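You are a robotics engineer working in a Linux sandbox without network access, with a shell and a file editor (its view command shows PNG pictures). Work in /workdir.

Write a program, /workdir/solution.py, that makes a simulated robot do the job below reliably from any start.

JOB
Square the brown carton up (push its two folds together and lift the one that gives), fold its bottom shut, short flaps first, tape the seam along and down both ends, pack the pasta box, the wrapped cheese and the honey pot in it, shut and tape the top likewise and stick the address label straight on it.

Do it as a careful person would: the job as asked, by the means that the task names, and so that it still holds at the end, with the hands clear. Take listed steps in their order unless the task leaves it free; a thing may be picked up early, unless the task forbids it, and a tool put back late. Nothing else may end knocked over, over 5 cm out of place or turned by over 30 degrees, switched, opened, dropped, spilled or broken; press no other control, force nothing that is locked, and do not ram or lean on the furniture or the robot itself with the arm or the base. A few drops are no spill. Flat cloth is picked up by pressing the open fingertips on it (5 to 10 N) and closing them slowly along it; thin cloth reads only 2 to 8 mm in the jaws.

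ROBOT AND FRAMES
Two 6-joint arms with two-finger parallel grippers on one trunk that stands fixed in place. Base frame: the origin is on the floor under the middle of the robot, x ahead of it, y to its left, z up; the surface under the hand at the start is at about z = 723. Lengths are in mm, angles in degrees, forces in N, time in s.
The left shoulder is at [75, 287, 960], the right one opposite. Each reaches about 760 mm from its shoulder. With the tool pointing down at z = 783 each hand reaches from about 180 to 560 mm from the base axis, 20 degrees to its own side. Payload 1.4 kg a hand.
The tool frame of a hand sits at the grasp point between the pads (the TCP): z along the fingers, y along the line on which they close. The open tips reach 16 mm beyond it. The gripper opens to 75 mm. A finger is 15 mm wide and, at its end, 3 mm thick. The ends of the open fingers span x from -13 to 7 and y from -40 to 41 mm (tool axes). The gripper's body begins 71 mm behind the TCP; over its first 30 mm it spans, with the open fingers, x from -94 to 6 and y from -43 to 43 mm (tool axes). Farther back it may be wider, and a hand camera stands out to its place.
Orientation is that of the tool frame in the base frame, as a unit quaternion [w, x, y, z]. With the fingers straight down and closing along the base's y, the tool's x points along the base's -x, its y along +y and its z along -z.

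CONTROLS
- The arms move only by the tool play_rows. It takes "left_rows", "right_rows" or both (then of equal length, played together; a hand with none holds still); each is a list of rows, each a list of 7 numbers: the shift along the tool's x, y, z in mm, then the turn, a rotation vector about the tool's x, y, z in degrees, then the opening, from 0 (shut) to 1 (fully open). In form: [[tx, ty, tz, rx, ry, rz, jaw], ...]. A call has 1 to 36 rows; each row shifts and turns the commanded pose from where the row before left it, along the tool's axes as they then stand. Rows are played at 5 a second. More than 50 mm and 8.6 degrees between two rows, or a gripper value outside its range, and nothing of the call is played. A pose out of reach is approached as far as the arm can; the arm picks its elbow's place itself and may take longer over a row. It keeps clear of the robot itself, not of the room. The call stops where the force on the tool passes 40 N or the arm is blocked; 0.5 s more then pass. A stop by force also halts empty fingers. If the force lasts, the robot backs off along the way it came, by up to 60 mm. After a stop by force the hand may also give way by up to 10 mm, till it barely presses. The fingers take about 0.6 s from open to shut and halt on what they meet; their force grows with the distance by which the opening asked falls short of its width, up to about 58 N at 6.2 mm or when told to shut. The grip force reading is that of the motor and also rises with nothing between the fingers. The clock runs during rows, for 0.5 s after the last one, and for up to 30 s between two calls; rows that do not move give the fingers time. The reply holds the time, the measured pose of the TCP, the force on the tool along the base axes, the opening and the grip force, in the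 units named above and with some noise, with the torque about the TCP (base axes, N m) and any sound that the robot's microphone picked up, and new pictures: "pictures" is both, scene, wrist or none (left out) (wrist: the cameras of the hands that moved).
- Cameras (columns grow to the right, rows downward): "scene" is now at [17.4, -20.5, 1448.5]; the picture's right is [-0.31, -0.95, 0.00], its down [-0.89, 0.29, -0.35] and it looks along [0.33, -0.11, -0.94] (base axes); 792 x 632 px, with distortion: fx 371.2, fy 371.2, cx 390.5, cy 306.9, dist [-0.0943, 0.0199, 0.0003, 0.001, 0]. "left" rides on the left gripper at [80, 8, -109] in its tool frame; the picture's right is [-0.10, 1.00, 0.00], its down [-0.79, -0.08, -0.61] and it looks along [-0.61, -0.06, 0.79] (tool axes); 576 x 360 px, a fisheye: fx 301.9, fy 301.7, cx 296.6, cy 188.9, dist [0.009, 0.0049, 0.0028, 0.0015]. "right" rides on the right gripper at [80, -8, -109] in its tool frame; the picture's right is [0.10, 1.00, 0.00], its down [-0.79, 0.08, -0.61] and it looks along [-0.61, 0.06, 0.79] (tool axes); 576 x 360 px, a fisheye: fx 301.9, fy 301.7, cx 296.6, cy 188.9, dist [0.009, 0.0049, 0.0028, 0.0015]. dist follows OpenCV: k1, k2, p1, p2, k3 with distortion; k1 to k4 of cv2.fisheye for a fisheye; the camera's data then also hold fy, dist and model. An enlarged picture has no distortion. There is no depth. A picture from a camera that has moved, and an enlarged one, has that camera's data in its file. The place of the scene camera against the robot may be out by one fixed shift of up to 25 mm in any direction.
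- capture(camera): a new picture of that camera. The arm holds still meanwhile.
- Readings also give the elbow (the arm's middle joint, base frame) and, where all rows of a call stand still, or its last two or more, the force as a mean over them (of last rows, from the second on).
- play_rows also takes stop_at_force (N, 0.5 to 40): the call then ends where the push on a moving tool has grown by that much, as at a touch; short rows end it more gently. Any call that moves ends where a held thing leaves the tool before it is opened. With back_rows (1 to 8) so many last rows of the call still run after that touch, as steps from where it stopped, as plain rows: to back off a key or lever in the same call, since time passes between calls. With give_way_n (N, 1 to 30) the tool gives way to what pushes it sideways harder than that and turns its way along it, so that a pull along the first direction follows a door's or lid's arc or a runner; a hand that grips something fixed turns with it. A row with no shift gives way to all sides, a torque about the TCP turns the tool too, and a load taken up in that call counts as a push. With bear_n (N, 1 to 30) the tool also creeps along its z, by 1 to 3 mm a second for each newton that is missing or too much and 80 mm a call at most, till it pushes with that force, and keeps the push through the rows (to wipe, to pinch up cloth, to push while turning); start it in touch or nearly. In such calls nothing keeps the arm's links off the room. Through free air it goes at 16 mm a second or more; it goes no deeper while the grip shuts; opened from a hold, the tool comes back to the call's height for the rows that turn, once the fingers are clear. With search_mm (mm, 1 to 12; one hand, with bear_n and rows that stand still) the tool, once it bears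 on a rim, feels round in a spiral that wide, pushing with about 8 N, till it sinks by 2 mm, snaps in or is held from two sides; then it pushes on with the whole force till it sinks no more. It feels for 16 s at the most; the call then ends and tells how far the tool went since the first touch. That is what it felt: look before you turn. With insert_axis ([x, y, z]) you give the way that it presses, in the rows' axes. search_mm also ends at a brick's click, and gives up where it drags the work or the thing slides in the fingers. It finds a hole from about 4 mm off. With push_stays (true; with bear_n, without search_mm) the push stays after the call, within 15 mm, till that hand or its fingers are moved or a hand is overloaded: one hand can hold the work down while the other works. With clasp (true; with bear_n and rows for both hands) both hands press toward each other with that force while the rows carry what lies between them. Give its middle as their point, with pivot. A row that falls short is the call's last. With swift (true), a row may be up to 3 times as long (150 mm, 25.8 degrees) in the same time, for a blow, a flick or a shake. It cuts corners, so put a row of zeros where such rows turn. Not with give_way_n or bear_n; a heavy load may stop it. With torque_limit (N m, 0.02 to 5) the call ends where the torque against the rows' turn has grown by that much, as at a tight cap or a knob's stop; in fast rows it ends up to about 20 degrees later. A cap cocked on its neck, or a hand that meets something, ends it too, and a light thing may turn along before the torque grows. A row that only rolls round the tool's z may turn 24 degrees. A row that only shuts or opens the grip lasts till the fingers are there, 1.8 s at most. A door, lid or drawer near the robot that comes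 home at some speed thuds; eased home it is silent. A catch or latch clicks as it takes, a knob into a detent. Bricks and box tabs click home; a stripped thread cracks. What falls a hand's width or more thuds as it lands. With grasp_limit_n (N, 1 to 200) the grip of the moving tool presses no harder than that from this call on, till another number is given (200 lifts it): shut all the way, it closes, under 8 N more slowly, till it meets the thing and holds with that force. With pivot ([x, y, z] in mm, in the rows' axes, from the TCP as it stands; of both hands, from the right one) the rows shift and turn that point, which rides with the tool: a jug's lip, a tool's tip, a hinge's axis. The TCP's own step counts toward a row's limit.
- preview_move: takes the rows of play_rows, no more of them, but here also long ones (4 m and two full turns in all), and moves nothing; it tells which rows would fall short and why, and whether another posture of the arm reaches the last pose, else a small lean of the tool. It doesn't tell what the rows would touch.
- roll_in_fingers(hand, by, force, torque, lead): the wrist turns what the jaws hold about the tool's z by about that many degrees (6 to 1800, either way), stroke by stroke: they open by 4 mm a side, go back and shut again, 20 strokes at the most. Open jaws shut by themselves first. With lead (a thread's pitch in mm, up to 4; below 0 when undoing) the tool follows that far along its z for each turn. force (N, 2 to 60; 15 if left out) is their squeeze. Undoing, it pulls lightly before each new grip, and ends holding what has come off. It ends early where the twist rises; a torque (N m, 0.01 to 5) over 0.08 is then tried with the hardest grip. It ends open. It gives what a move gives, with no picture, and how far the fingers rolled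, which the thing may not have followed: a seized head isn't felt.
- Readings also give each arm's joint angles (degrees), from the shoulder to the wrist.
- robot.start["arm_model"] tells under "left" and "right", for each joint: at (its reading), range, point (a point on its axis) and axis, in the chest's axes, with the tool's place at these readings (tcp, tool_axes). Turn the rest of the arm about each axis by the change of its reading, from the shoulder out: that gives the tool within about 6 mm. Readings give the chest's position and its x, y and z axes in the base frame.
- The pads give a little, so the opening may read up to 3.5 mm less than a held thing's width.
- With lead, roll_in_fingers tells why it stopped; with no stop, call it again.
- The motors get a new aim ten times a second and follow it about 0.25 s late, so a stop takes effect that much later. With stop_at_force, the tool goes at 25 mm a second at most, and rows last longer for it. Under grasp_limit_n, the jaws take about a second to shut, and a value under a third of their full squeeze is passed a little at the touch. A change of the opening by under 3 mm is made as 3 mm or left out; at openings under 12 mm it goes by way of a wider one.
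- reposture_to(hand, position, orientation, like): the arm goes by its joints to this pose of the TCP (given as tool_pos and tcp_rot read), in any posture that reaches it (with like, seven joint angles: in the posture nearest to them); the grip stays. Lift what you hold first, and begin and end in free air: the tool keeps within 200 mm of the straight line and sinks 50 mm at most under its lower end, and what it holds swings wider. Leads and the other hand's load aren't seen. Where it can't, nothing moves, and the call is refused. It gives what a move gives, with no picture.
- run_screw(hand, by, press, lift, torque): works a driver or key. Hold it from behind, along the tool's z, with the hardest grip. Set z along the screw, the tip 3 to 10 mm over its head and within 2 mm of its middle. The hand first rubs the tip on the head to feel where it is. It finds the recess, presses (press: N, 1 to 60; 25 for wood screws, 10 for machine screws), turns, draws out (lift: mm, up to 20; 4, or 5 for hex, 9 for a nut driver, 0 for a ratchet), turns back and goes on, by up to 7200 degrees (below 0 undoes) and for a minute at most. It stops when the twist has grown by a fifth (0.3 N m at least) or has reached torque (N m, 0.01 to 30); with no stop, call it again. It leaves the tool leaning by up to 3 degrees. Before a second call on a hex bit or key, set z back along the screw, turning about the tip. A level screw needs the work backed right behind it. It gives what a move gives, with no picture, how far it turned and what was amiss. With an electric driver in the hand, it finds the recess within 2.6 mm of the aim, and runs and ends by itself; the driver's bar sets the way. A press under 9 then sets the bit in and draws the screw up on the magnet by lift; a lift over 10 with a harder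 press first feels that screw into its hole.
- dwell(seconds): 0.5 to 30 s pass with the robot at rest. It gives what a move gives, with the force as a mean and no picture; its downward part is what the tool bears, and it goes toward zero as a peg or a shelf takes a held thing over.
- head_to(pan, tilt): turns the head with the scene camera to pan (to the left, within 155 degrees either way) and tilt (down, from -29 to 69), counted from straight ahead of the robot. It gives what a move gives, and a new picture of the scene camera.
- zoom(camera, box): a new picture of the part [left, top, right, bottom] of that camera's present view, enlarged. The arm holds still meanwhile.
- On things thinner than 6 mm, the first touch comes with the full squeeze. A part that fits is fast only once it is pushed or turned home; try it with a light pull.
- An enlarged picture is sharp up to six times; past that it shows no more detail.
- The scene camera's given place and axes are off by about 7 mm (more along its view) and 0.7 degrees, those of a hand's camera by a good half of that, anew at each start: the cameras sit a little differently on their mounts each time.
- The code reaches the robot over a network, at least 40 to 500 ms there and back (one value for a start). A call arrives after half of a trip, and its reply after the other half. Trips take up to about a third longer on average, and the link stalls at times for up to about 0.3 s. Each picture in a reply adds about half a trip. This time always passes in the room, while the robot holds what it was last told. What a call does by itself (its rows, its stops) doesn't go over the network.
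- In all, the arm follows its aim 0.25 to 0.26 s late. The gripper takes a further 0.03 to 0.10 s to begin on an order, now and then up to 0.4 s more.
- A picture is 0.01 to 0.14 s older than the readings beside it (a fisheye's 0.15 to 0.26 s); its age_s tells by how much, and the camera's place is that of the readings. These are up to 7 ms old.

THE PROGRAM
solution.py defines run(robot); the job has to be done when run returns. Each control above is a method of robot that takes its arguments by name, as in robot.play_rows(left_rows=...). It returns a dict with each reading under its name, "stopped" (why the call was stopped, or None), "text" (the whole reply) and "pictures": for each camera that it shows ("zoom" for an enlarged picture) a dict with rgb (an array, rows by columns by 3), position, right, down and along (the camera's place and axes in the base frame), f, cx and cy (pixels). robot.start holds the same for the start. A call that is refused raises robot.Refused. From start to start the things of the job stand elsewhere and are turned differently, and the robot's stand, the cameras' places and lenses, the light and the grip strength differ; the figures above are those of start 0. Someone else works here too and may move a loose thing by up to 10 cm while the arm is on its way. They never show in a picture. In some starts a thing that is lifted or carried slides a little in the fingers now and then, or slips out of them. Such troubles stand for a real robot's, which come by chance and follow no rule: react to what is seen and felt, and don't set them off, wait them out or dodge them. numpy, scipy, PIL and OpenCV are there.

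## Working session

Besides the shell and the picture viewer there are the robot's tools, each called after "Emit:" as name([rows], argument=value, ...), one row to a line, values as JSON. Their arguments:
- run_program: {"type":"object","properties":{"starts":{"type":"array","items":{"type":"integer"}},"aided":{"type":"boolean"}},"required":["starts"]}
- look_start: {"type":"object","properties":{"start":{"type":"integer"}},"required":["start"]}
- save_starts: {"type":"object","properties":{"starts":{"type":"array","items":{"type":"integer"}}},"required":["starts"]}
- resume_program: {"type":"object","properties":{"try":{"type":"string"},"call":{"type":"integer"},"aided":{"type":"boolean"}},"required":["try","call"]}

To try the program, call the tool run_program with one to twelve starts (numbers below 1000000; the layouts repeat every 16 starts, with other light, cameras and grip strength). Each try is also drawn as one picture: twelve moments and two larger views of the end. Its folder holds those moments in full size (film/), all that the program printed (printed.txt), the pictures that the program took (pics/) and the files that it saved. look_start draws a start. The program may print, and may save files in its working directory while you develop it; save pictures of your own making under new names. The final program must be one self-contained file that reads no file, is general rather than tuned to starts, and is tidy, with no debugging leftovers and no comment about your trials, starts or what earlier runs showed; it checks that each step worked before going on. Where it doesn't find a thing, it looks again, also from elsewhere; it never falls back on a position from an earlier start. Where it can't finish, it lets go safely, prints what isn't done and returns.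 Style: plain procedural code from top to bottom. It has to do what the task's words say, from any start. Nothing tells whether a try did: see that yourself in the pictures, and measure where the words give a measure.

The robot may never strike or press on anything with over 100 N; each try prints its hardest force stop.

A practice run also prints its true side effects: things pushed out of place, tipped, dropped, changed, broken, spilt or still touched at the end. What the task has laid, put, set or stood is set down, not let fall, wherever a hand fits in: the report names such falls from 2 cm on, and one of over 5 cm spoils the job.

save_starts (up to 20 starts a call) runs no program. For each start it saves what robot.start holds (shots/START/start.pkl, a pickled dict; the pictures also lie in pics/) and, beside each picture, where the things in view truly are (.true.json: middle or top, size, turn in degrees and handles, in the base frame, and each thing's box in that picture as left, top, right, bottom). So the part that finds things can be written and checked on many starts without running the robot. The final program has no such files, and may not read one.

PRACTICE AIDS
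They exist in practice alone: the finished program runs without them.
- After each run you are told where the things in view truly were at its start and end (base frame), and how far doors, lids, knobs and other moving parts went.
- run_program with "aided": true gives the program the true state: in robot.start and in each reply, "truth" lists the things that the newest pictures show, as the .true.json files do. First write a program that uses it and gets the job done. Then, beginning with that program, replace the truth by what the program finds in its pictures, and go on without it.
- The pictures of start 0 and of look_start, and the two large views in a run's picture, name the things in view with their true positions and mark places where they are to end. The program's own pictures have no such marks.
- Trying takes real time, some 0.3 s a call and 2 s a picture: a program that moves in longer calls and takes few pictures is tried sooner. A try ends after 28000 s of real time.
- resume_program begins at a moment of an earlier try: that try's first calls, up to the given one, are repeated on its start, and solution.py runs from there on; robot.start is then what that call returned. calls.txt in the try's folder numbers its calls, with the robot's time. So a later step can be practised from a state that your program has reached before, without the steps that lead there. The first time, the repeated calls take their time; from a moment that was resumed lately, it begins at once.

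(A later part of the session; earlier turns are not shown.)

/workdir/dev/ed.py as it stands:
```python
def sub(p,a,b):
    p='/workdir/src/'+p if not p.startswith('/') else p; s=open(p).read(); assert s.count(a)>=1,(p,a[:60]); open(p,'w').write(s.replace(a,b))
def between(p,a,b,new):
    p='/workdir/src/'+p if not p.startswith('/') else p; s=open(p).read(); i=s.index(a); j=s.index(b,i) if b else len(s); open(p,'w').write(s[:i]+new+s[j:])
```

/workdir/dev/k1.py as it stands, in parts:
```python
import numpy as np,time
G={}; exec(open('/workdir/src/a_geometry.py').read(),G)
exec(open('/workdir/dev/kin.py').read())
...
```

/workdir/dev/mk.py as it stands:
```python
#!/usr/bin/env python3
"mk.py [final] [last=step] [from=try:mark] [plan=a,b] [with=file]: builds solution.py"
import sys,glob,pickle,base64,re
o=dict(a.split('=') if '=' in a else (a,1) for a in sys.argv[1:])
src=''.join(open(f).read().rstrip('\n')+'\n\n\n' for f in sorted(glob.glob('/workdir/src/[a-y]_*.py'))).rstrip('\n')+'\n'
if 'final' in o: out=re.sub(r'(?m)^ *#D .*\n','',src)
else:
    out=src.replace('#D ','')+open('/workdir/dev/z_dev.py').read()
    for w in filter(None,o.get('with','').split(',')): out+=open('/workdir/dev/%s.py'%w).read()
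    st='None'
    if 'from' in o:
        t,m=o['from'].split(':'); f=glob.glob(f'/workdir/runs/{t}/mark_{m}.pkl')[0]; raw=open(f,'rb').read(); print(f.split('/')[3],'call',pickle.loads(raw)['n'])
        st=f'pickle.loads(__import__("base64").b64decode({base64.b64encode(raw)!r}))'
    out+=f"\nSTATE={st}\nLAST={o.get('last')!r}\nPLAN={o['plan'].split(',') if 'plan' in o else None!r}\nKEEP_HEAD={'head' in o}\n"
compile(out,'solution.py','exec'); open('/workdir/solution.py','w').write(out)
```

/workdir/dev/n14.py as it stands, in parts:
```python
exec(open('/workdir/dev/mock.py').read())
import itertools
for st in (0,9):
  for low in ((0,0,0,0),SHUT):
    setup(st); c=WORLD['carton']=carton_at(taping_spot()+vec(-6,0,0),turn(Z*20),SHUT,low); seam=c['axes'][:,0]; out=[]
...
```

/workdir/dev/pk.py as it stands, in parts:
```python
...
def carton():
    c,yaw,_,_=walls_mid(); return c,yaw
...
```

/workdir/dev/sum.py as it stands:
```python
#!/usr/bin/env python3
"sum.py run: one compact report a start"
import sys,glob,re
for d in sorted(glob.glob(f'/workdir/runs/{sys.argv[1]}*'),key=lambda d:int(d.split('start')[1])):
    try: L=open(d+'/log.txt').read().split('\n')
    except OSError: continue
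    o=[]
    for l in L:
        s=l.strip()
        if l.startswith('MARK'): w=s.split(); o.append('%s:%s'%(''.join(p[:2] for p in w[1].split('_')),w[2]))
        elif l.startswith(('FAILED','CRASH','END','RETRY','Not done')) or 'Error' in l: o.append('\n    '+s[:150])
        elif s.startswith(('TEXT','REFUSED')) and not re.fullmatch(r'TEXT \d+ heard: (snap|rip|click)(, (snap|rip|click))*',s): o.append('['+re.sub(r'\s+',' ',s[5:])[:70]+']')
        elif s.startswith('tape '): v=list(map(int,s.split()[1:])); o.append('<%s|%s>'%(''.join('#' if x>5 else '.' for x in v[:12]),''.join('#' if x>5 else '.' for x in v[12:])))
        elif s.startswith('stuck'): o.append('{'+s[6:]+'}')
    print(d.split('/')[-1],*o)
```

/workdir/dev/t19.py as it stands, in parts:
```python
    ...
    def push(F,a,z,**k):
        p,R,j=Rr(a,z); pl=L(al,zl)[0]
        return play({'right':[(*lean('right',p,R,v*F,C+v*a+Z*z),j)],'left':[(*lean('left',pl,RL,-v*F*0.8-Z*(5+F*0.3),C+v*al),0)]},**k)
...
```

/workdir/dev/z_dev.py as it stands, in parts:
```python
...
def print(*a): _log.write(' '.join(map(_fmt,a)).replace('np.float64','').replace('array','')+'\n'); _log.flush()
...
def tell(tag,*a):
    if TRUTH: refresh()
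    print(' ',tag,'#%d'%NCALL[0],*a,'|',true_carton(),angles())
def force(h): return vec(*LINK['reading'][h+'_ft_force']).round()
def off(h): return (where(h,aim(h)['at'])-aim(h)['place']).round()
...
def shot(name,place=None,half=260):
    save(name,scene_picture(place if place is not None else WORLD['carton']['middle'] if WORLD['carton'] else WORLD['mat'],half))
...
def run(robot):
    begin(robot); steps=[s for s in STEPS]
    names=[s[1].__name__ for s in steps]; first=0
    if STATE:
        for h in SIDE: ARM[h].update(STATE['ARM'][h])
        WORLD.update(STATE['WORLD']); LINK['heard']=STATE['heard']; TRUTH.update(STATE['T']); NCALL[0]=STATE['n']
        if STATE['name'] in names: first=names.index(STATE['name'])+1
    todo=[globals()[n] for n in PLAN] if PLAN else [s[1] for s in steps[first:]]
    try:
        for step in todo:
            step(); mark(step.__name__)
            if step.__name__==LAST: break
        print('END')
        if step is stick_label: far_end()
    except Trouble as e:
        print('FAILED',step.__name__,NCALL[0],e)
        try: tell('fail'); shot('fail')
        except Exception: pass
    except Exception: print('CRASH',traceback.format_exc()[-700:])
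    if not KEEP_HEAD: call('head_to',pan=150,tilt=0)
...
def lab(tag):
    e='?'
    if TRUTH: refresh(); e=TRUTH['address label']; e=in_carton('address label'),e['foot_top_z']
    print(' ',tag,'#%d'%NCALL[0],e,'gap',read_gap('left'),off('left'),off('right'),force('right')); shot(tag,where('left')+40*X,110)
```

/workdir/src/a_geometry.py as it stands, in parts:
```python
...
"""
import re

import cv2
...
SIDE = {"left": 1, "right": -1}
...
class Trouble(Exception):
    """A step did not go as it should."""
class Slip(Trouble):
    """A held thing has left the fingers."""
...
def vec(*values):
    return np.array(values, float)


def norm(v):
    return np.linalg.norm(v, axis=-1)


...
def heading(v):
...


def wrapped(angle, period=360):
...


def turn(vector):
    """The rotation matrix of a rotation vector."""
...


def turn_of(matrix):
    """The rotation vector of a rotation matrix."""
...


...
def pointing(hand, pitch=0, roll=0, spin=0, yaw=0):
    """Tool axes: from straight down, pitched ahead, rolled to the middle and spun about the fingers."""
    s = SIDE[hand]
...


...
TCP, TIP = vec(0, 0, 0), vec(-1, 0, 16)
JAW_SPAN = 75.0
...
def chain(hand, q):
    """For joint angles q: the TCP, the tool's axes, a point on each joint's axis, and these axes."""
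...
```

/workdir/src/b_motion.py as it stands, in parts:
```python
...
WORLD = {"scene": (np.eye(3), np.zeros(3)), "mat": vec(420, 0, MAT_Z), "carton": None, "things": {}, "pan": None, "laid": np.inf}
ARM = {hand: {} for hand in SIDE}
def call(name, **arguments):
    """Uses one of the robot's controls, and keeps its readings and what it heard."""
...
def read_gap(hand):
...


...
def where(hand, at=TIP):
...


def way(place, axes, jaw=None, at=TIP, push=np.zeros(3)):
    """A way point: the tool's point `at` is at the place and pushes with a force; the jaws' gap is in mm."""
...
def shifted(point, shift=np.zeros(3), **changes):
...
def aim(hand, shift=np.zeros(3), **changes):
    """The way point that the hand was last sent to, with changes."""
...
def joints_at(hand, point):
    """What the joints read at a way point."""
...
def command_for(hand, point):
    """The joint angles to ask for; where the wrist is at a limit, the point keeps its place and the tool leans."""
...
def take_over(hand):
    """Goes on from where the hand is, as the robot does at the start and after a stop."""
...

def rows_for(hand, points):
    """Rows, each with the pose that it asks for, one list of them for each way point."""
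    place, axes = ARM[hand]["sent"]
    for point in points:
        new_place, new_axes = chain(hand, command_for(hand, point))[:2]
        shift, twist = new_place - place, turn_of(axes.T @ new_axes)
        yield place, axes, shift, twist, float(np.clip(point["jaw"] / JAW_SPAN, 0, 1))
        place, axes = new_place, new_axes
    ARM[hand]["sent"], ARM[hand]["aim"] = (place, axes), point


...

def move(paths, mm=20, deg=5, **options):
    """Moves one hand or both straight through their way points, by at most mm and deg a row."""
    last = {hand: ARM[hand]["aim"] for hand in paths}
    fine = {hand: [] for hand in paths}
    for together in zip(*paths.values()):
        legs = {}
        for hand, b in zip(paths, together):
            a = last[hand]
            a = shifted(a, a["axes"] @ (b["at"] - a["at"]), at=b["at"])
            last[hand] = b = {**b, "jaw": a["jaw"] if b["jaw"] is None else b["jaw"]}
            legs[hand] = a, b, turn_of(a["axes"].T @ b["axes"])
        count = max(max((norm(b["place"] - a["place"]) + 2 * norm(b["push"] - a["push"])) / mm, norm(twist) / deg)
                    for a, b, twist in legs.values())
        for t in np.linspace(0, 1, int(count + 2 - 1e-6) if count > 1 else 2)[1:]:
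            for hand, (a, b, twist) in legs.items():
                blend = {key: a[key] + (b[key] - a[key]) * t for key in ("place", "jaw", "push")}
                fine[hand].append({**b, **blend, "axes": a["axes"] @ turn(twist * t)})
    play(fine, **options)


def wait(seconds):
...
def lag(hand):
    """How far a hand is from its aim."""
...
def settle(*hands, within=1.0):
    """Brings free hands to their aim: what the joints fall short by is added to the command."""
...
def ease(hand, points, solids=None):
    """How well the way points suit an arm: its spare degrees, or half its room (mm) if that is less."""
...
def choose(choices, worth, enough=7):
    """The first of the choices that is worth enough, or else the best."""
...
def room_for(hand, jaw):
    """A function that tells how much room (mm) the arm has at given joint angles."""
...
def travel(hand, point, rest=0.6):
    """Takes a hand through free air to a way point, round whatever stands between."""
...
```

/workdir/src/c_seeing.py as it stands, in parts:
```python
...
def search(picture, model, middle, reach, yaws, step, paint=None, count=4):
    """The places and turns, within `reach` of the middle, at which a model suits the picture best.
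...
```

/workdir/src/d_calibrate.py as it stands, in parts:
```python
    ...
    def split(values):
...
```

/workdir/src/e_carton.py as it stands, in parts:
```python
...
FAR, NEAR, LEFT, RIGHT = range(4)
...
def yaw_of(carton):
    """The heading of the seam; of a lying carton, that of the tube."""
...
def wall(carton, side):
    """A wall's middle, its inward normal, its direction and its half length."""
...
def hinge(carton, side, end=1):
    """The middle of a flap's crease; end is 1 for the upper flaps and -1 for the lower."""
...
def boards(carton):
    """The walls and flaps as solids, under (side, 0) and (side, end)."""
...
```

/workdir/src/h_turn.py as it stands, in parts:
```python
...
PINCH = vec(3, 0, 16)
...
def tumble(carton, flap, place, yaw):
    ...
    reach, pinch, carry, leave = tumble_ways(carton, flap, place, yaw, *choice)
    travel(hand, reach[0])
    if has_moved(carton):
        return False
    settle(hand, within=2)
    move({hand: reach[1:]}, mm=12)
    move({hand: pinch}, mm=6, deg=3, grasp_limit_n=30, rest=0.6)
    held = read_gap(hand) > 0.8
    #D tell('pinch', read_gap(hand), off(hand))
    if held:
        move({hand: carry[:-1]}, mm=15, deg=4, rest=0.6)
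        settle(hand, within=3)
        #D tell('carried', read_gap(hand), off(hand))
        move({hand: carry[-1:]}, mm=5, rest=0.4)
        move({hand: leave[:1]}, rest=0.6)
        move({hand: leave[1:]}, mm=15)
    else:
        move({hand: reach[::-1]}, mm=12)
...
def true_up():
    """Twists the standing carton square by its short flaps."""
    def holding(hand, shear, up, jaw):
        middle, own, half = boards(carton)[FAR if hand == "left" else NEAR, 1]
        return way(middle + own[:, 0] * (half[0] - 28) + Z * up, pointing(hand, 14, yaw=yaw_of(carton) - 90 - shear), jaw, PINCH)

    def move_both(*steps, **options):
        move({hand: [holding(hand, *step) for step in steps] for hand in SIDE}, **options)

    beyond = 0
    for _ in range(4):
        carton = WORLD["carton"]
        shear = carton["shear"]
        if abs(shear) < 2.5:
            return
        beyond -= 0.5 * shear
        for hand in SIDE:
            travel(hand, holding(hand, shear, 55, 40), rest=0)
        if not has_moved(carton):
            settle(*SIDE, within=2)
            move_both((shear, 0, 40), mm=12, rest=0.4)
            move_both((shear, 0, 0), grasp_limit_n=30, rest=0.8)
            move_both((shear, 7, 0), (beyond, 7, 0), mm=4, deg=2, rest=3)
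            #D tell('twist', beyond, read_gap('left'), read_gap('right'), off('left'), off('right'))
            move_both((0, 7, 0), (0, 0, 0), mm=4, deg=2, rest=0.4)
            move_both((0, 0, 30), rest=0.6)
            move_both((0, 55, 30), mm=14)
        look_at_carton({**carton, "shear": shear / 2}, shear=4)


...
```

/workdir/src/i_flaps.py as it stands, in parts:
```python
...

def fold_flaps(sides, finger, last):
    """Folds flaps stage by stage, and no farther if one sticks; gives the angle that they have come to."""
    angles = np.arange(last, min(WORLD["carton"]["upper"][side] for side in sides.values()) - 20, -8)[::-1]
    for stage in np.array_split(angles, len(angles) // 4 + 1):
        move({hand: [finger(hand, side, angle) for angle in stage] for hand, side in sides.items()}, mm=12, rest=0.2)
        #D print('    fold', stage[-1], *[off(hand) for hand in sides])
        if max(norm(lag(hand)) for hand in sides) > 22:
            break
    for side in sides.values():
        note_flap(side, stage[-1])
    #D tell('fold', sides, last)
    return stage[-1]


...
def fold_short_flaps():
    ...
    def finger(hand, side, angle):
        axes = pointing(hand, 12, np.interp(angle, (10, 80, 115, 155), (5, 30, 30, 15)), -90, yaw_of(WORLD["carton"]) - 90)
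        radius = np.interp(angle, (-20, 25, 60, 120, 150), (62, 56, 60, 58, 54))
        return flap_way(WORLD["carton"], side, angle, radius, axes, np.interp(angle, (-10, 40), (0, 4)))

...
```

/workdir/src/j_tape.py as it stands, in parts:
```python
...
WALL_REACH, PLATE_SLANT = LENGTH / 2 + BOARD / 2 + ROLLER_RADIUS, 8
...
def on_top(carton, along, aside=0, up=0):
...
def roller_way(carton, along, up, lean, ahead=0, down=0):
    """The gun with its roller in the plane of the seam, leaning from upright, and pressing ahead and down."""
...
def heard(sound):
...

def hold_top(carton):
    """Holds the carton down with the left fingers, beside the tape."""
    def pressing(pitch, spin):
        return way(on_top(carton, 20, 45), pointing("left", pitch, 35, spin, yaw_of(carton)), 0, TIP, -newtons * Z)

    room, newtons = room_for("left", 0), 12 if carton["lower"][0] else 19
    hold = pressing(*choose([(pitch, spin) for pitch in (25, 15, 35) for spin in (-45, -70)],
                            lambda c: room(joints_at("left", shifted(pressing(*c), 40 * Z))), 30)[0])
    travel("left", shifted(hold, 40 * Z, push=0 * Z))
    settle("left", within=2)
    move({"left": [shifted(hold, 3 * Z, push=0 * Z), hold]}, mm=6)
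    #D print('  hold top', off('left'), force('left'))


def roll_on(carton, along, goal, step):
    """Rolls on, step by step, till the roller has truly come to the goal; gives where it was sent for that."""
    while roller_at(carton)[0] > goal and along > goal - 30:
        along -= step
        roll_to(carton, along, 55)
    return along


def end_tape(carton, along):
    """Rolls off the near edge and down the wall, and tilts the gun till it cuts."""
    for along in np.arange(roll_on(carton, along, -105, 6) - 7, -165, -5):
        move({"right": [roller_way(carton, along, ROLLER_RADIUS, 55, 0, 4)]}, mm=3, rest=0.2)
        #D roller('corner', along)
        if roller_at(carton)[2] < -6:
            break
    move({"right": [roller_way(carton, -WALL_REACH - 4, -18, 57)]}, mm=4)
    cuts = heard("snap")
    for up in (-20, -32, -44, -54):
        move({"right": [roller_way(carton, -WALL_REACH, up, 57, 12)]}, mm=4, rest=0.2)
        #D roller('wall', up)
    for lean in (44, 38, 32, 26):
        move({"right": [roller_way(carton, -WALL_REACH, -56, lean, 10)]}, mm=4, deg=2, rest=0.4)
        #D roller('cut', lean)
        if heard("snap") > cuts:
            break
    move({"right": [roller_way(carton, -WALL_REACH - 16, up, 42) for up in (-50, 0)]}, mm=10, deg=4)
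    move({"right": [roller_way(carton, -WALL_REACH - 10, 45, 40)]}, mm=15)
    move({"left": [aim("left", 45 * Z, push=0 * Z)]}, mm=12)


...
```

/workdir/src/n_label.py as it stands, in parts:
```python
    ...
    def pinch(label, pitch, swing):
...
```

```bash
cd /workdir && python3 - <<'E'
exec(open('dev/ed.py').read())
between('b_motion.py','def rows_for','def move(','''def rows_for(paths):
    """Rows for lists of way points. Each comes with the number of its point and the poses that it asks for."""
    poses = {hand: ARM[hand]["sent"] for hand in paths}
    for index, points in enumerate(zip(*paths.values())):
        goals = {hand: chain(hand, command_for(hand, point))[:2] for hand, point in zip(paths, points)}
        steps = {hand: (goals[hand][0] - place, turn_of(axes.T @ goals[hand][1])) for hand, (place, axes) in poses.items()}
        parts = int(max(max(norm(shift) / 48, norm(twist) / 8.3) for shift, twist in steps.values())) + 1
        for _ in range(parts):
            row = {}
            for (hand, (shift, twist)), point in zip(steps.items(), points):
                place, axes = poses[hand]
                row[hand] = [*map(float, axes.T @ shift / parts), *map(float, twist / parts), float(np.clip(point["jaw"] / JAW_SPAN, 0, 1))]
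                poses = {**poses, hand: (place + shift / parts, axes @ turn(twist / parts))}
            yield row, index, poses


def play(paths, rest=0, **options):
    """Plays lists of way points, one a row, for one hand or both, and waits for `rest` seconds.

    It passes over a point that is just out of reach, and goes on if a thing has only shifted in the fingers.
    """
    paths = {hand: points + points[-1:] * round(5 * rest) for hand, points in paths.items()}
    while all(paths.values()):
        rows = list(itertools.islice(rows_for(paths), 36))
        reply = call("play_rows", **{hand + "_rows": [row[hand] for row, _, _ in rows] for hand in paths}, **options)
        loose = re.search(r"row (\\d+) \\((left|right) hand\\): the held thing left", reply["text"])
        short = re.findall(r"(left|right) hand out of reach, [^:]*: row (\\d+) .*?short by ([\\d.]+) mm", reply["text"])
        _, done, poses = rows[min(int(loose[1] if loose else short[0][1] if short else 36), len(rows)) - 1]
        for hand in paths:
            ARM[hand].update(sent=poses[hand], aim=paths[hand][done])
        for hand in paths if reply["stopped"] else [one[0] for one in short]:
            take_over(hand)
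        if loose:
            wait(1.5)
            if read_gap(loose[2]) < 0.3:
                raise Slip(f"the {loose[2]} hand has lost its hold")
        elif reply["stopped"] or any(float(one[2]) > 20 for one in short):
            raise Trouble(reply["stopped"] or "a pose was out of reach")
        for hand in paths:
            ARM[hand]["aim"] = paths[hand][done]
        paths = {hand: points[done + (len(rows) < 36 or bool(short)) * (not loose):] for hand, points in paths.items()}


''')
sub('a_geometry.py','import re\n','import itertools\nimport re\n')
sub('i_flaps.py','''        #D print('    fold', stage[-1], *[off(hand) for hand in sides])
        if max(norm(lag(hand)) for hand in sides) > 22:
''','''        #D print('    fold', stage[-1], *[(off(hand), round(angle_at_finger(hand, side))) for hand, side in sides.items()])
        if min(angle_at_finger(hand, side) for hand, side in sides.items()) < stage[-1] - 24:
''')
sub('i_flaps.py','''def fold_flaps(''','''def angle_at_finger(hand, side):
    arm = where(hand, aim(hand)["at"]) - hinge(WORLD["carton"], side)
    return wrapped(heading((arm[2], arm @ wall(WORLD["carton"], side)[1])) - 90) + 90


def fold_flaps(''')
sub('i_flaps.py','radius = np.interp(angle, (-20, 25, 60, 120, 150), (62, 56, 60, 58, 54))','radius = np.interp(angle, (-20, 20, 70, 115, 150), (62, 58, 70, 61, 54))')
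between('j_tape.py','def hold_top','def roll_on','''def hold_top(carton):
    """Holds the carton down with the left fingers, behind the roller and in line with its push."""
    def pressing(along, pitch, spin):
        return way(on_top(carton, along, 6), pointing("left", pitch, 35, spin, yaw_of(carton)), 0, TIP, -newtons * Z)

    room, newtons = room_for("left", 0), 12 if carton["lower"][0] else 17
    choice, value = choose([(along, pitch, spin) for along in (10, 25, 40) for pitch in (25, 15, 35) for spin in (-45, -70)],
                           lambda c: room(joints_at("left", shifted(pressing(*c), 35 * Z))), 25)
    hold = pressing(*choice)
    travel("left", shifted(hold, 40 * Z, push=0 * Z))
    settle("left", within=2)
    move({"left": [shifted(hold, 3 * Z, push=0 * Z), hold]}, mm=6)
    #D print('  hold top', choice, value, off('left'), force('left'))


''')
sub('j_tape.py','''    move({"right": [roller_way(carton, -WALL_REACH - 4, -18, 57)]}, mm=4)
    cuts = heard("snap")
    for up in (-20, -32, -44, -54):
        move({"right": [roller_way(carton, -WALL_REACH, up, 57, 12)]}, mm=4, rest=0.2)
''','''    move({"right": [roller_way(carton, -WALL_REACH - 4, -18, 57)]}, mm=4)
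    cuts, hold = heard("snap"), aim("left")
    braced = {**hold, "push": hold["push"] - 9 * carton["axes"][:, 0]}
    for up in (-20, -32, -44, -56):
        move({"left": [braced], "right": [roller_way(carton, -WALL_REACH, up, 57, 12)]}, mm=4, rest=0.2)
''')
sub('j_tape.py','''    move({"right": [roller_way(carton, -WALL_REACH - 16, up, 42) for up in (-50, 0)]}, mm=10, deg=4)
''','''    move({"left": [hold] * 2, "right": [roller_way(carton, -WALL_REACH - 16, up, 42) for up in (-50, 0)]}, mm=10, deg=4)
''')
sub('j_tape.py','roller_way(carton, -WALL_REACH, -56, lean, 10)','roller_way(carton, -WALL_REACH, -58, lean, 10)')
sub('h_turn.py','''    #D tell('pinch', read_gap(hand), off(hand))
    if held:''','''    #D tell('pinch', read_gap(hand), off(hand)); shot('pinch', where(hand), 130)
    if held:''')
E
grep -n "while all(paths" -A3 src/b_motion.py | head -5
```

```text
126:    while all(paths.values()):
127-        rows = list(itertools.islice(rows_for(paths), 36))
128-        reply = call("play_rows", **{hand + "_rows": [row[hand] for row, _, _ in rows] for hand in paths}, **options)
129-        loose = re.search(r"row (\d+) \((left|right) hand\): the held thing left", reply["text"])
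```

```bash
cd /workdir && python3 - <<'E'
exec(open('dev/ed.py').read())
sub('b_motion.py','''        paths = {hand: points[done + (len(rows) < 36 or bool(short)) * (not loose):] for hand, points in paths.items()}
''','''        passed = not loose and bool(short or len(rows) < 36)
        paths = {hand: points[done + passed:] for hand, points in paths.items()}
''')
sub('h_turn.py','''    def holding(hand, shear, up, jaw):
        middle, own, half = boards(carton)[FAR if hand == "left" else NEAR, 1]
        return way(middle + own[:, 0] * (half[0] - 28) + Z * up, pointing(hand, 14, yaw=yaw_of(carton) - 90 - shear), jaw, PINCH)

    def move_both(*steps, **options):
        move({hand: [holding(hand, *step) for step in steps] for hand in SIDE}, **options)
''','''    def holding(hand, pitch, shear, up, jaw):
        middle, own, half = boards(carton)[FAR if hand == "left" else NEAR, 1]
        return way(middle + own[:, 0] * (half[0] - 28) + Z * up, pointing(hand, pitch, yaw=yaw_of(carton) - 90 - shear), jaw, PINCH)

    def move_both(*steps, **options):
        move({hand: [holding(hand, pitch, *step) for step in steps] for hand in SIDE}, **options)
''')
sub('h_turn.py','''        for hand in SIDE:
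            travel(hand, holding(hand, shear, 55, 40), rest=0)
''','''        pitch = choose((14, 20, 26, 32), lambda pitch: min(ease(hand, [holding(hand, pitch, shear, 55, 40)]) for hand in SIDE), 4)[0]
        for hand in SIDE:
            travel(hand, holding(hand, pitch, shear, 55, 40), rest=0)
''')
sub('/workdir/dev/mk.py','''        t,m=o['from'].split(':'); f=glob.glob(f'/workdir/runs/{t}/mark_{m}.pkl')[0]; raw=open(f,'rb').read(); print(f.split('/')[3],'call',pickle.loads(raw)['n'])
        st=f'pickle.loads(__import__("base64").b64decode({base64.b64encode(raw)!r}))'
''','''        st=''
        for one in o['from'].split(','):
            t,m=one.split(':'); f=glob.glob(f'/workdir/runs/{t}/mark_{m}.pkl')[0]; raw=open(f,'rb').read(); print(f.split('/')[3],'call',pickle.loads(raw)['n'])
            st+=f'pickle.loads(__import__("base64").b64decode({base64.b64encode(raw)!r})),'
''')
sub('/workdir/dev/mk.py','STATE={st}','STATES={st}')
sub('/workdir/dev/z_dev.py','''    if STATE:
''','''    if STATES:
        seen={e['name'].replace('brown carton ',''):e for e in robot.start.get('truth') or []}
        STATE=min(STATES,key=lambda s:abs(s['clock']-robot.start['clock'])+sum(norm(vec(*e['centre'])-vec(*s['T'][n]['centre'])) for n,e in seen.items() if n in s['T']))
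        print('FROM',STATE['name'],STATE['n'])
''')
sub('/workdir/dev/z_dev.py',"'gap',read_gap('left'),","'gap',read_gap('left'),read_gap('right'),")
sub('/workdir/dev/sum.py',"        elif l.startswith(('FAILED'","        elif l.startswith('FROM'): o.append('('+s[5:]+')')\n        elif l.startswith(('FAILED'")
E
python3 dev/mk.py from=094_start9:square_up,094_start3:stand_up,094_start5:fold_bottom,094_start0:fold_bottom
```

```text
094_start9 call 106
094_start3 call 174
094_start5 call 200
094_start0 call 187
```

Emit:
resume_program(try="094_start9", call=106, aided=true)

```text
start 9: the program crashed; ended at 241 s after 0 calls; force stops 0; side effects: none; picture: runs/096_start9/film.png
truly, at the start (base frame, mm): brown carton middle [466.0, 163.0, 725.0], turned -81.0 degrees; pasta box middle [534.0, 461.0, 750.0], turned 21.0 degrees; brown carton inside top [422.0, 156.0, 806.0], turned -81.0 degrees; wrapped cheese middle [392.0, 469.0, 740.0], turned 20.0 degrees; honey pot middle [387.0, -392.0, 751.0], turned -165.0 degrees; address label middle [647.0, 389.0, 795.0], turned -94.0 degrees; brown carton back bottom flap middle [401.0, -10.0, 734.0], turned to 0.0 degrees (shut 90.0, open 0.0); brown carton front bottom flap middle [376.0, 148.0, 725.0], turned to 0.0 degrees (shut 90.0, open 0.0); brown carton left bottom flap middle [373.0, 188.0, 731.0], turned to 0.0 degrees (shut 90.0, open 0.0); brown carton back wall middle [492.0, 5.0, 734.0], turned to 178.0 degrees (shut 90.0, open 0.0); brown carton left wall middle [459.0, 202.0, 731.0], turned to 2.0 degrees (shut 90.0, open 0.0); brown carton left top flap middle [546.0, 217.0, 731.0], turned to 0.0 degrees (shut 90.0, open 0.0); brown carton back top flap middle [582.0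, 20.0, 734.0], turned to 0.0 degrees (shut 90.0, open 0.0); brown carton front top flap middle [556.0, 178.0, 725.0], turned to 0.0 degrees (shut 90.0, open 0.0); red tape gun middle [528.0, -228.0, 749.0], turned 1.0 degrees; label feeder middle [673.0, 388.0, 757.0], turned -94.0 degrees
truly, at the end (base frame, mm): brown carton middle [480.0, -15.0, 725.0], turned -97.0 degrees; pasta box middle [534.0, 461.0, 750.0], turned 21.0 degrees; brown carton inside top [436.0, -9.0, 806.0], turned -97.0 degrees; wrapped cheese middle [392.0, 469.0, 740.0], turned 20.0 degrees; honey pot middle [387.0, -392.0, 751.0], turned -165.0 degrees; address label middle [647.0, 389.0, 795.0], turned -94.0 degrees; brown carton right bottom flap middle [378.0, -120.0, 806.0], turned to -0.0 degrees (shut 90.0, open 0.0); red tape gun middle [528.0, -228.0, 749.0], turned 1.0 degrees; label feeder middle [673.0, 388.0, 757.0], turned -94.0 degrees
truly, parts that move: brown carton back bottom flap turns from 90 (shut) to 0 (open) degrees: 0 at the start, 0 to 0 on the way, 0 at the end; brown carton front bottom flap turns from 90 (shut) to 0 (open) degrees: 0 at the start, 0 to 0 on the way, 0 at the end; brown carton left bottom flap turns from 90 (shut) to 0 (open) degrees: 0 at the start, 0 to 0 on the way, -0 at the end; brown carton back wall turns from 90 (shut) to 0 (open) degrees: 178 at the start, 45 to 178 on the way, 86.7 at the end; brown carton left wall turns from 90 (shut) to 0 (open) degrees: 2 at the start, 2 to 135 on the way, 93.3 at the end; brown carton left top flap turns from 90 (shut) to 0 (open) degrees: 0 at the start, 0 to 0 on the way, -0 at the end; brown carton back top flap turns from 90 (shut) to 0 (open) degrees: 0 at the start, 0 to 0 on the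 way, 0 at the end; brown carton front top flap turns from 90 (shut) to 0 (open) degrees: 0 at the start, 0 to 0 on the way, 0 at the end
Traceback (most recent call last):
  File "solution.py", line 2338, in run
    STATE=min(STATES,key=lambda s:abs(s['clock']-robot.start['clock'])+sum(norm(vec(*e['centre'])-vec(*s['T'][n]['centre'])) for n,e in seen.items() if n in s['T']))
  File "solution.py", line 2338, in <lambda>
    STATE=min(STATES,key=lambda s:abs(s['clock']-robot.start['clock'])+sum(norm(vec(*e['centre'])-vec(*s['T'][n]['centre'])) for n,e in seen.items() if n in s['T']))
                                                                       ~~~^^^^^^^^^^^^^^^^^^^^^^^^^^^^^^^^^^^^^^^^^^^^^^^^^^^^^^^^^^^^^^^^^^^^^^^^^^^^^^^^^^^^^^^^^^
  File "solution.py", line 2338, in <genexpr>
    STATE=min(STATES,key=lambda s:abs(s['clock']-robot.start['clock'])+sum(norm(vec(*e['centre'])-vec(*s['T'][n]['centre'])) for n,e in seen.items() if n in s['T']))
                                                                                     ~^^^^^^^^^^
KeyError: 'centre'
```

Emit:
resume_program(try="094_start5", call=200, aided=true)

```text
start 5: the program crashed; ended at 513 s after 0 calls; force stops 0; side effects: none; picture: runs/097_start5/film.png
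truly, at the start (base frame, mm): brown carton middle [347.0, 25.0, 725.0], turned -69.0 degrees; pasta box middle [386.0, 386.0, 750.0], turned -60.0 degrees; brown carton inside top [306.0, 9.0, 806.0], turned -69.0 degrees; wrapped cheese middle [281.0, 316.0, 740.0], turned -72.0 degrees; honey pot middle [280.0, -481.0, 751.0], turned 53.0 degrees; address label middle [569.0, 312.0, 795.0], turned -81.0 degrees; brown carton front bottom flap middle [262.0, -8.0, 725.0], turned to 0.0 degrees (shut 90.0, open 0.0); brown carton left bottom flap middle [251.0, 30.0, 731.0], turned to 0.0 degrees (shut 90.0, open 0.0); brown carton back bottom flap middle [321.0, -157.0, 734.0], turned to 0.0 degrees (shut 90.0, open 0.0); brown carton left top flap middle [414.0, 94.0, 731.0], turned to 0.0 degrees (shut 90.0, open 0.0); brown carton left wall middle [333.0, 62.0, 731.0], turned to 2.0 degrees (shut 90.0, open 0.0); brown carton back wall middle [406.0, -124.0, 734.0], turned to 178.0 degrees (shut 90.0, open 0.0); brown carton front top flap middle [432.0, 58.0, 725.0], turned to 0.0 degrees (shut 90.0, open 0.0); brown carton back top flap middle [491.0, -90.0, 734.0], turned to 0.0 degrees (shut 90.0, open 0.0); label feeder middle [595.0, 316.0, 757.0], turned -81.0 degrees; red tape gun middle [411.0, -343.0, 749.0], turned -4.0 degrees
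truly, at the end (base frame, mm): brown carton middle [382.0, 105.0, 854.0], turned -166.0 degrees; pasta box middle [386.0, 386.0, 750.0], turned -60.0 degrees; brown carton inside top [401.0, 25.0, 899.0], turned -166.0 degrees; wrapped cheese middle [281.0, 316.0, 740.0], turned -72.0 degrees; honey pot middle [280.0, -481.0, 751.0], turned 53.0 degrees; address label middle [569.0, 312.0, 795.0], turned -81.0 degrees; red tape gun middle [411.0, -343.0, 749.0], turned -4.0 degrees; label feeder middle [595.0, 316.0, 757.0], turned -81.0 degrees
truly, parts that move: brown carton front bottom flap turns from 90 (shut) to 0 (open) degrees: 0 at the start, 0 to 90.7 on the way, 53.6 at the end; brown carton left bottom flap turns from 90 (shut) to 0 (open) degrees: 0 at the start, -1.2 to 166.1 on the way, 101.3 at the end; brown carton back bottom flap turns from 90 (shut) to 0 (open) degrees: 0 at the start, -6.5 to 90.8 on the way, 53.6 at the end; brown carton left top flap turns from 90 (shut) to 0 (open) degrees: 0 at the start, 0 to 0 on the way, -0 at the end; brown carton left wall turns from 90 (shut) to 0 (open) degrees: 2 at the start, 2 to 135 on the way, 87.5 at the end; brown carton back wall turns from 90 (shut) to 0 (open) degrees: 178 at the start, 45 to 178 on the way, 92.5 at the end; brown carton front top flap turns from 90 (shut) to 0 (open) degrees: 0 at the start, -4.2 to 5.1 on the way, 0.1 at the end; brown carton back top flap turns from 90 (shut) to 0 (open) degrees: 0 at the start, 0 to 5.9 on the way, 2.7 at the end
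Traceback (most recent call last):
  File "solution.py", line 2338, in run
    STATE=min(STATES,key=lambda s:abs(s['clock']-robot.start['clock'])+sum(norm(vec(*e['centre'])-vec(*s['T'][n]['centre'])) for n,e in seen.items() if n in s['T']))
  File "solution.py", line 2338, in <lambda>
    STATE=min(STATES,key=lambda s:abs(s['clock']-robot.start['clock'])+sum(norm(vec(*e['centre'])-vec(*s['T'][n]['centre'])) for n,e in seen.items() if n in s['T']))
                                                                       ~~~^^^^^^^^^^^^^^^^^^^^^^^^^^^^^^^^^^^^^^^^^^^^^^^^^^^^^^^^^^^^^^^^^^^^^^^^^^^^^^^^^^^^^^^^^^
  File "solution.py", line 2338, in <genexpr>
    STATE=min(STATES,key=lambda s:abs(s['clock']-robot.start['clock'])+sum(norm(vec(*e['centre'])-vec(*s['T'][n]['centre'])) for n,e in seen.items() if n in s['T']))
                                                                                     ~^^^^^^^^^^
KeyError: 'centre'
```

```bash
cd /workdir && python3 - <<'E'
exec(open('dev/ed.py').read())
sub('/workdir/dev/z_dev.py',"if n in s['T']))","if 'centre' in e and 'centre' in s['T'].get(n,{})))")
E
wc -l src/*.py | tail -1; python3 dev/mk.py from=094_start9:square_up,094_start3:stand_up,094_start5:fold_bottom,094_start0:fold_bottom >/dev/null
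```

```text
  2265 total
```

Emit:
resume_program(try="094_start9", call=106, aided=true)

```text
start 9: the program ran to its end; ended at 1520 s after 569 calls; force stops 0; side effects: none; picture: runs/098_start9/film.png
truly, at the start (base frame, mm): brown carton middle [466.0, 163.0, 725.0], turned -81.0 degrees; pasta box middle [534.0, 461.0, 750.0], turned 21.0 degrees; brown carton inside top [422.0, 156.0, 806.0], turned -81.0 degrees; wrapped cheese middle [392.0, 469.0, 740.0], turned 20.0 degrees; honey pot middle [387.0, -392.0, 751.0], turned -165.0 degrees; address label middle [647.0, 389.0, 795.0], turned -94.0 degrees; brown carton back bottom flap middle [401.0, -10.0, 734.0], turned to 0.0 degrees (shut 90.0, open 0.0); brown carton front bottom flap middle [376.0, 148.0, 725.0], turned to 0.0 degrees (shut 90.0, open 0.0); brown carton left bottom flap middle [373.0, 188.0, 731.0], turned to 0.0 degrees (shut 90.0, open 0.0); brown carton back wall middle [492.0, 5.0, 734.0], turned to 178.0 degrees (shut 90.0, open 0.0); brown carton left wall middle [459.0, 202.0, 731.0], turned to 2.0 degrees (shut 90.0, open 0.0); brown carton left top flap middle [546.0, 217.0, 731.0], turned to 0.0 degrees (shut 90.0, open 0.0); brown carton back top flap middle [582.0, 20.0, 734.0], turned to 0.0 degrees (shut 90.0, open 0.0); brown carton front top flap middle [556.0, 178.0, 725.0], turned to 0.0 degrees (shut 90.0, open 0.0); red tape gun middle [528.0, -228.0, 749.0], turned 1.0 degrees; label feeder middle [673.0, 388.0, 757.0], turned -94.0 degrees
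truly, at the end (base frame, mm): brown carton middle [495.0, 133.0, 775.0], turned 14.0 degrees; brown carton inside top [514.0, 54.0, 731.0], turned 14.0 degrees; wrapped cheese middle [515.0, 75.0, 750.0], turned 14.0 degrees; address label middle [509.0, 91.0, 828.0], turned -77.0 degrees; red tape gun middle [532.0, -231.0, 749.0], turned 1.0 degrees
truly, parts that move: brown carton back bottom flap turns from 90 (shut) to 0 (open) degrees: 0 at the start, -3.6 to 90.6 on the way, 90 at the end; brown carton front bottom flap turns from 90 (shut) to 0 (open) degrees: 0 at the start, 0 to 90.7 on the way, 90 at the end; brown carton left bottom flap turns from 90 (shut) to 0 (open) degrees: 0 at the start, 0 to 163.7 on the way, 89.9 at the end; brown carton back wall turns from 90 (shut) to 0 (open) degrees: 178 at the start, 86.7 to 178 on the way, 91.8 at the end; brown carton left wall turns from 90 (shut) to 0 (open) degrees: 2 at the start, 2 to 93.3 on the way, 88.2 at the end; brown carton left top flap turns from 90 (shut) to 0 (open) degrees: 0 at the start, 0 to 157.9 on the way, 96.2 at the end; brown carton back top flap turns from 90 (shut) to 0 (open) degrees: 0 at the start, -46.7 to 90.3 on the way, 90.1 at the end; brown carton front top flap turns from 90 (shut) to 0 (open) degrees: 0 at the start, -52.3 to 90.4 on the way, 90.3 at the end
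```

Emit:
resume_program(try="094_start5", call=200, aided=true)

```text
start 5: the program ran to its end; ended at 1161 s after 290 calls; force stops 0; side effects: none; picture: runs/099_start5/film.png
truly, at the start (base frame, mm): brown carton middle [347.0, 25.0, 725.0], turned -69.0 degrees; pasta box middle [386.0, 386.0, 750.0], turned -60.0 degrees; brown carton inside top [306.0, 9.0, 806.0], turned -69.0 degrees; wrapped cheese middle [281.0, 316.0, 740.0], turned -72.0 degrees; honey pot middle [280.0, -481.0, 751.0], turned 53.0 degrees; address label middle [569.0, 312.0, 795.0], turned -81.0 degrees; brown carton front bottom flap middle [262.0, -8.0, 725.0], turned to 0.0 degrees (shut 90.0, open 0.0); brown carton left bottom flap middle [251.0, 30.0, 731.0], turned to 0.0 degrees (shut 90.0, open 0.0); brown carton back bottom flap middle [321.0, -157.0, 734.0], turned to 0.0 degrees (shut 90.0, open 0.0); brown carton left top flap middle [414.0, 94.0, 731.0], turned to 0.0 degrees (shut 90.0, open 0.0); brown carton left wall middle [333.0, 62.0, 731.0], turned to 2.0 degrees (shut 90.0, open 0.0); brown carton back wall middle [406.0, -124.0, 734.0], turned to 178.0 degrees (shut 90.0, open 0.0); brown carton front top flap middle [432.0, 58.0, 725.0], turned to 0.0 degrees (shut 90.0, open 0.0); brown carton back top flap middle [491.0, -90.0, 734.0], turned to 0.0 degrees (shut 90.0, open 0.0); label feeder middle [595.0, 316.0, 757.0], turned -81.0 degrees; red tape gun middle [411.0, -343.0, 749.0], turned -4.0 degrees
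truly, at the end (base frame, mm): brown carton middle [384.0, 112.0, 775.0], turned 13.0 degrees; pasta box middle [437.0, -15.0, 759.0], turned 13.0 degrees; wrapped cheese middle [374.0, 51.0, 749.0], turned 11.0 degrees; honey pot middle [484.0, 79.0, 756.0], turned 104.0 degrees; address label middle [569.0, 312.0, 795.0], turned -81.0 degrees; red tape gun middle [413.0, -343.0, 749.0], turned -4.0 degrees; brown carton front top flap middle [380.0, 132.0, 862.0], turned to -29.1 degrees (shut 90.0, open 0.0); label feeder middle [595.0, 316.0, 757.0], turned -81.0 degrees
truly, parts that move: brown carton front bottom flap turns from 90 (shut) to 0 (open) degrees: 0 at the start, 0 to 90.6 on the way, 90 at the end; brown carton left bottom flap turns from 90 (shut) to 0 (open) degrees: 0 at the start, 0 to 102.5 on the way, 89.7 at the end; brown carton back bottom flap turns from 90 (shut) to 0 (open) degrees: 0 at the start, 0 to 90.6 on the way, 90 at the end; brown carton left top flap turns from 90 (shut) to 0 (open) degrees: 0 at the start, -0.1 to 129 on the way, 78 at the end; brown carton left wall turns from 90 (shut) to 0 (open) degrees: 2 at the start, 2 to 87.6 on the way, 87.6 at the end; brown carton back wall turns from 90 (shut) to 0 (open) degrees: 178 at the start, 92.4 to 178 on the way, 92.4 at the end; brown carton front top flap turns from 90 (shut) to 0 (open) degrees: 0 at the start, -52.6 to 2.6 on the way, -29.1 at the end; brown carton back top flap turns from 90 (shut) to 0 (open) degrees: 0 at the start, -49.5 to 4.9 on the way, -27.1 at the end
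```

```bash
cd /workdir && python3 dev/sum.py 098; python3 dev/sum.py 099
```

```text
098_start9 (square_up 106) [114 stopped in row 5 (left hand): the held thing left the tool; the co] stup:127 fobo:178 <############|#######.....> tabo:295 tuov:347 pa:462 foto:517 <############|##########..> tato:630 {[-0.3 -0.   0. ] -0.5 0.86 0.88} stla:674 
    END
099_start5 (fold_bottom 200) <############|#######.....> tabo:308 tuov:344 pa:446 
    FAILED fold_top 487 the near flap does not stay down
```

```bash
cd /workdir; sed -n '1,12p' runs/098_start9/log.txt | cut -c1-140; echo; sed -n '/MARK turn_over/,$p' runs/099_start5/log.txt | grep -E "inside|fold|carton #4[5-9]" | sed -E 's/wall [0-9]+ B [0-9 ]+T/T/' | tr -s ' ' | cut -c1-135 | head -16; python3 - <<'E'
import glob,cv2,numpy as np
fs=sorted(glob.glob('/workdir/runs/098_start9/s*pinch.jpg'))[:1]+glob.glob('/workdir/runs/098_start9/s*end.jpg')+glob.glob('/workdir/runs/098_start9/s*far.jpg')+sorted(glob.glob('/workdir/runs/099_start5/s*in.jpg'))[-1:]+glob.glob('/workdir/runs/099_start5/s*fail.jpg')
ims=[cv2.resize(cv2.imread(f),(480,383)) for f in fs]; ims+=[ims[0]*0]*(6-len(ims)); print([f[-14:] for f in fs])
cv2.imwrite('/workdir/pics/m.png',np.vstack([np.hstack(ims[:3]),np.hstack(ims[3:6])]))
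E
```

```text
FROM square_up 106
  tumble ('left', (-10.0), 70, 25) 11
  still 0.75 173 [-0.  -0.3 -0. ]
  pinch #112 32.2 [ 4.  1. -2.] | [521. -14. 840.] yaw 88 wall 86 B -0 -0 0 -0 T -0 0 0 0
  TEXT 114 stopped in row 5 (left hand): the held thing left the tool; the commanded pose is now the measured one
  carried #121 2.9 [-4.  0. -7.] | [446.   0. 857.] yaw -89 wall 88 B -0 -0 0 -2 T -0 0 11 0
  carton #126 [434.  -2. 854.] yaw 89 sh 2 [-2. -1.  2. -4.] 0.76 0.76 | [440.   2. 854.] yaw 89 wall 88 B -0 -0 0 -1 T -0 0 0 0
MARK stand_up 127 t 296
  still 0.77 170 [-0.2  0.   0. ]
    fold 8.0 (([ 3.,  3., -1.]), 3) (([ 3., -1.,  0.]), 5)
    fold 40.0 (([ 0., 11., -5.]), 32) (([  1., -10.,  -4.]), 32)
    fold 72.0 (([ -3.,  25., -11.]), 73) (([ -2., -23., -10.]), 72)

 inside pasta box [ 19. -31.3 -43. ] 3.3 0.66 0.67 112 ('true', ([ 24., -31., -14.]), 3, 4)
 inside wrapped cheese [ 4.5 20.8 -43. ] -0.5 0.62 0.74 82 ('true', ([ 5., 21., -26.]), -1, 0)
 inside honey pot [ 76.3 28.3 -43. ] -12.0 0.36 0.73 51 ('true', ([ 87., 27., -20.]), -88, 90)
 fold 6.0 (([2., 0., 1.]), 6)
 fold 38.0 (([-4., -4., -2.]), 33)
 fold 70.0 (([-6., -5., -3.]), 68)
 fold 102.0 (([-15., -7., -2.]), 106)
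 fold 134.0 (([ 2., 0., -0.]), 131)
 fold 158.0 (([24., 14., 4.]), 133)
 fold #456 {'right': 1} 158 | [405. 34. 776.] yaw 13 T 129 -1 -29 -27
 carton #460 [405. 28. 776.] yaw 12 sh -3 [ -3. 72. -28. -30.] 0.81 0.81 | [405. 33. 776.] yaw 13 T 78 -1 -29 -27
 fold 78.0 (([ -8., -10., -6.]), 80)
 fold 110.0 (([-18., -12., -5.]), 123)
 fold 134.0 (([ 1., -2., -0.]), 132)
 fold 158.0 (([21., 11., 3.]), 136)
 fold #469 {'right': 1} 158 | [405. 33. 776.] yaw 13 T 129 -1 -29 -27
['s113_pinch.jpg', '9/s673_end.jpg', 't5/s445_in.jpg', '/s489_fail.jpg']
```

View /workdir/pics/m.png

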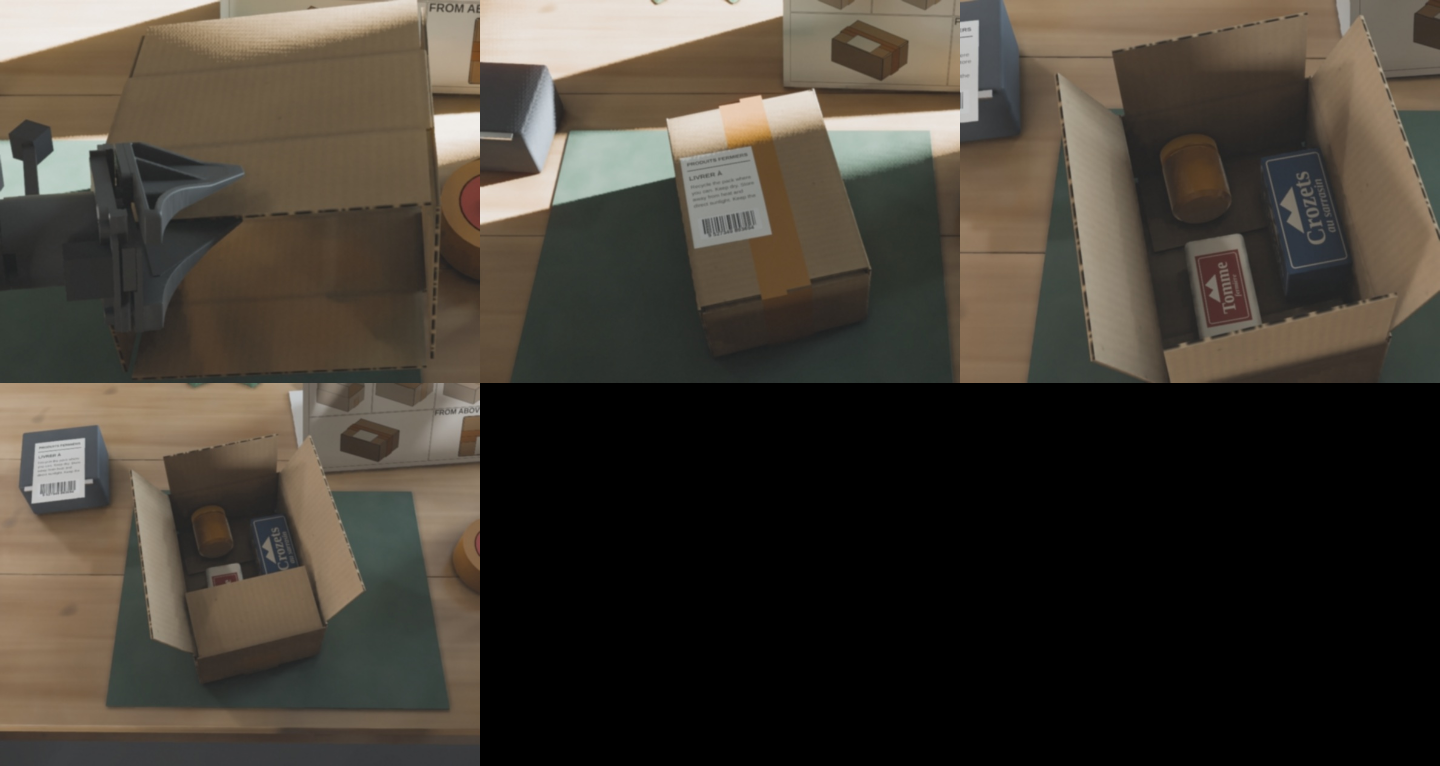

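```bash
cd /workdir && for r in 099_start5 098_start9; do sed -n '/MARK turn_over/,/MARK pack/p' runs/$r/log.txt | grep -E "grasp|grip|low|inside|track|shift|pushed" | sed -E 's/\|.*wall.*//' | tr -s ' ' | cut -c1-125 | tail -13; echo; done
```

```text
 pushed #387 [ 4. -4. 6.] ('true', ([ 21., -54., -14.]), 0, 4) 
 grasp wrapped cheese -72.6 10 0 28.4
 shift [-1.3 -3.5 0. ]
 grip #399 50.1 [-0. 1. 0.] 5.6 
 track 0.77 142 [-0.1 -0.2 0. ] -0.1 | [405. 28. 776.] 12 [405. 33. 776.] yaw 13
 low #409 [-1. 0. -1.] [-6. 4. 2.] 50.1 ('true', ([ 5., 21., -24.]), -1, 1) 
 inside wrapped cheese [ 4.5 20.8 -43. ] -0.5 0.62 0.74 82 ('true', ([ 5., 21., -26.]), -1, 0)
 grasp honey pot 0 46 0 9.0
 shift [1.1 0.7 0. ]
 grip #425 51.7 [-0. -0. -0.] 15.5 
 track 0.76 128 [-0.2 0. 0. ] 0.0 | [405. 28. 776.] 12 [405. 33. 776.] yaw 13
 low #439 [-10. 0. -7.] [0. 0. 5.] 51.0 ('true', ([67., 24., -8.]), 60, 50) 
 inside honey pot [ 76.3 28.3 -43. ] -12.0 0.36 0.73 51 ('true', ([ 87., 27., -20.]), -88, 90)

 shift [-0.3 -1.5 0. ]
 grip #409 49.9 [ 2. -0. 0.] 5.3 
 track 0.78 135 [ 0. -0.4 0. ] -0.0 | [420. 30. 776.] 15 [426. 34. 776.] yaw 16
 low #421 [2. 1. 1.] [ 5. -3. 5.] 49.9 ('true', ([ 4., 20., -26.]), 0, 0) 
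 inside wrapped cheese [ 2.4 19.7 -43. ] 0.1 0.61 0.72 82 ('true', ([ 4., 20., -26.]), 0, 0)
 grasp honey pot -15 46 0 5.5
 shift [ 16.4 -17.1 0. ]
 grasp honey pot -30 46 0 10.0
 shift [2.5 0.9 0. ]
 grip #444 51.6 [1. 0. 2.] 11.5 
 track 0.81 123 [ 0. -0.1 0. ] -0.1 | [420. 30. 776.] 15 [426. 34. 776.] yaw 16
 low #455 [-1. -1. -2.] [-1. -1. 3.] 51.1 ('true', ([ 84., 19., -14.]), 44, 1) 
 inside honey pot [ 81.8 18.3 -43. ] -15.5 0.50 0.68 52 ('true', ([ 84., 19., -14.]), 44, 0)
```

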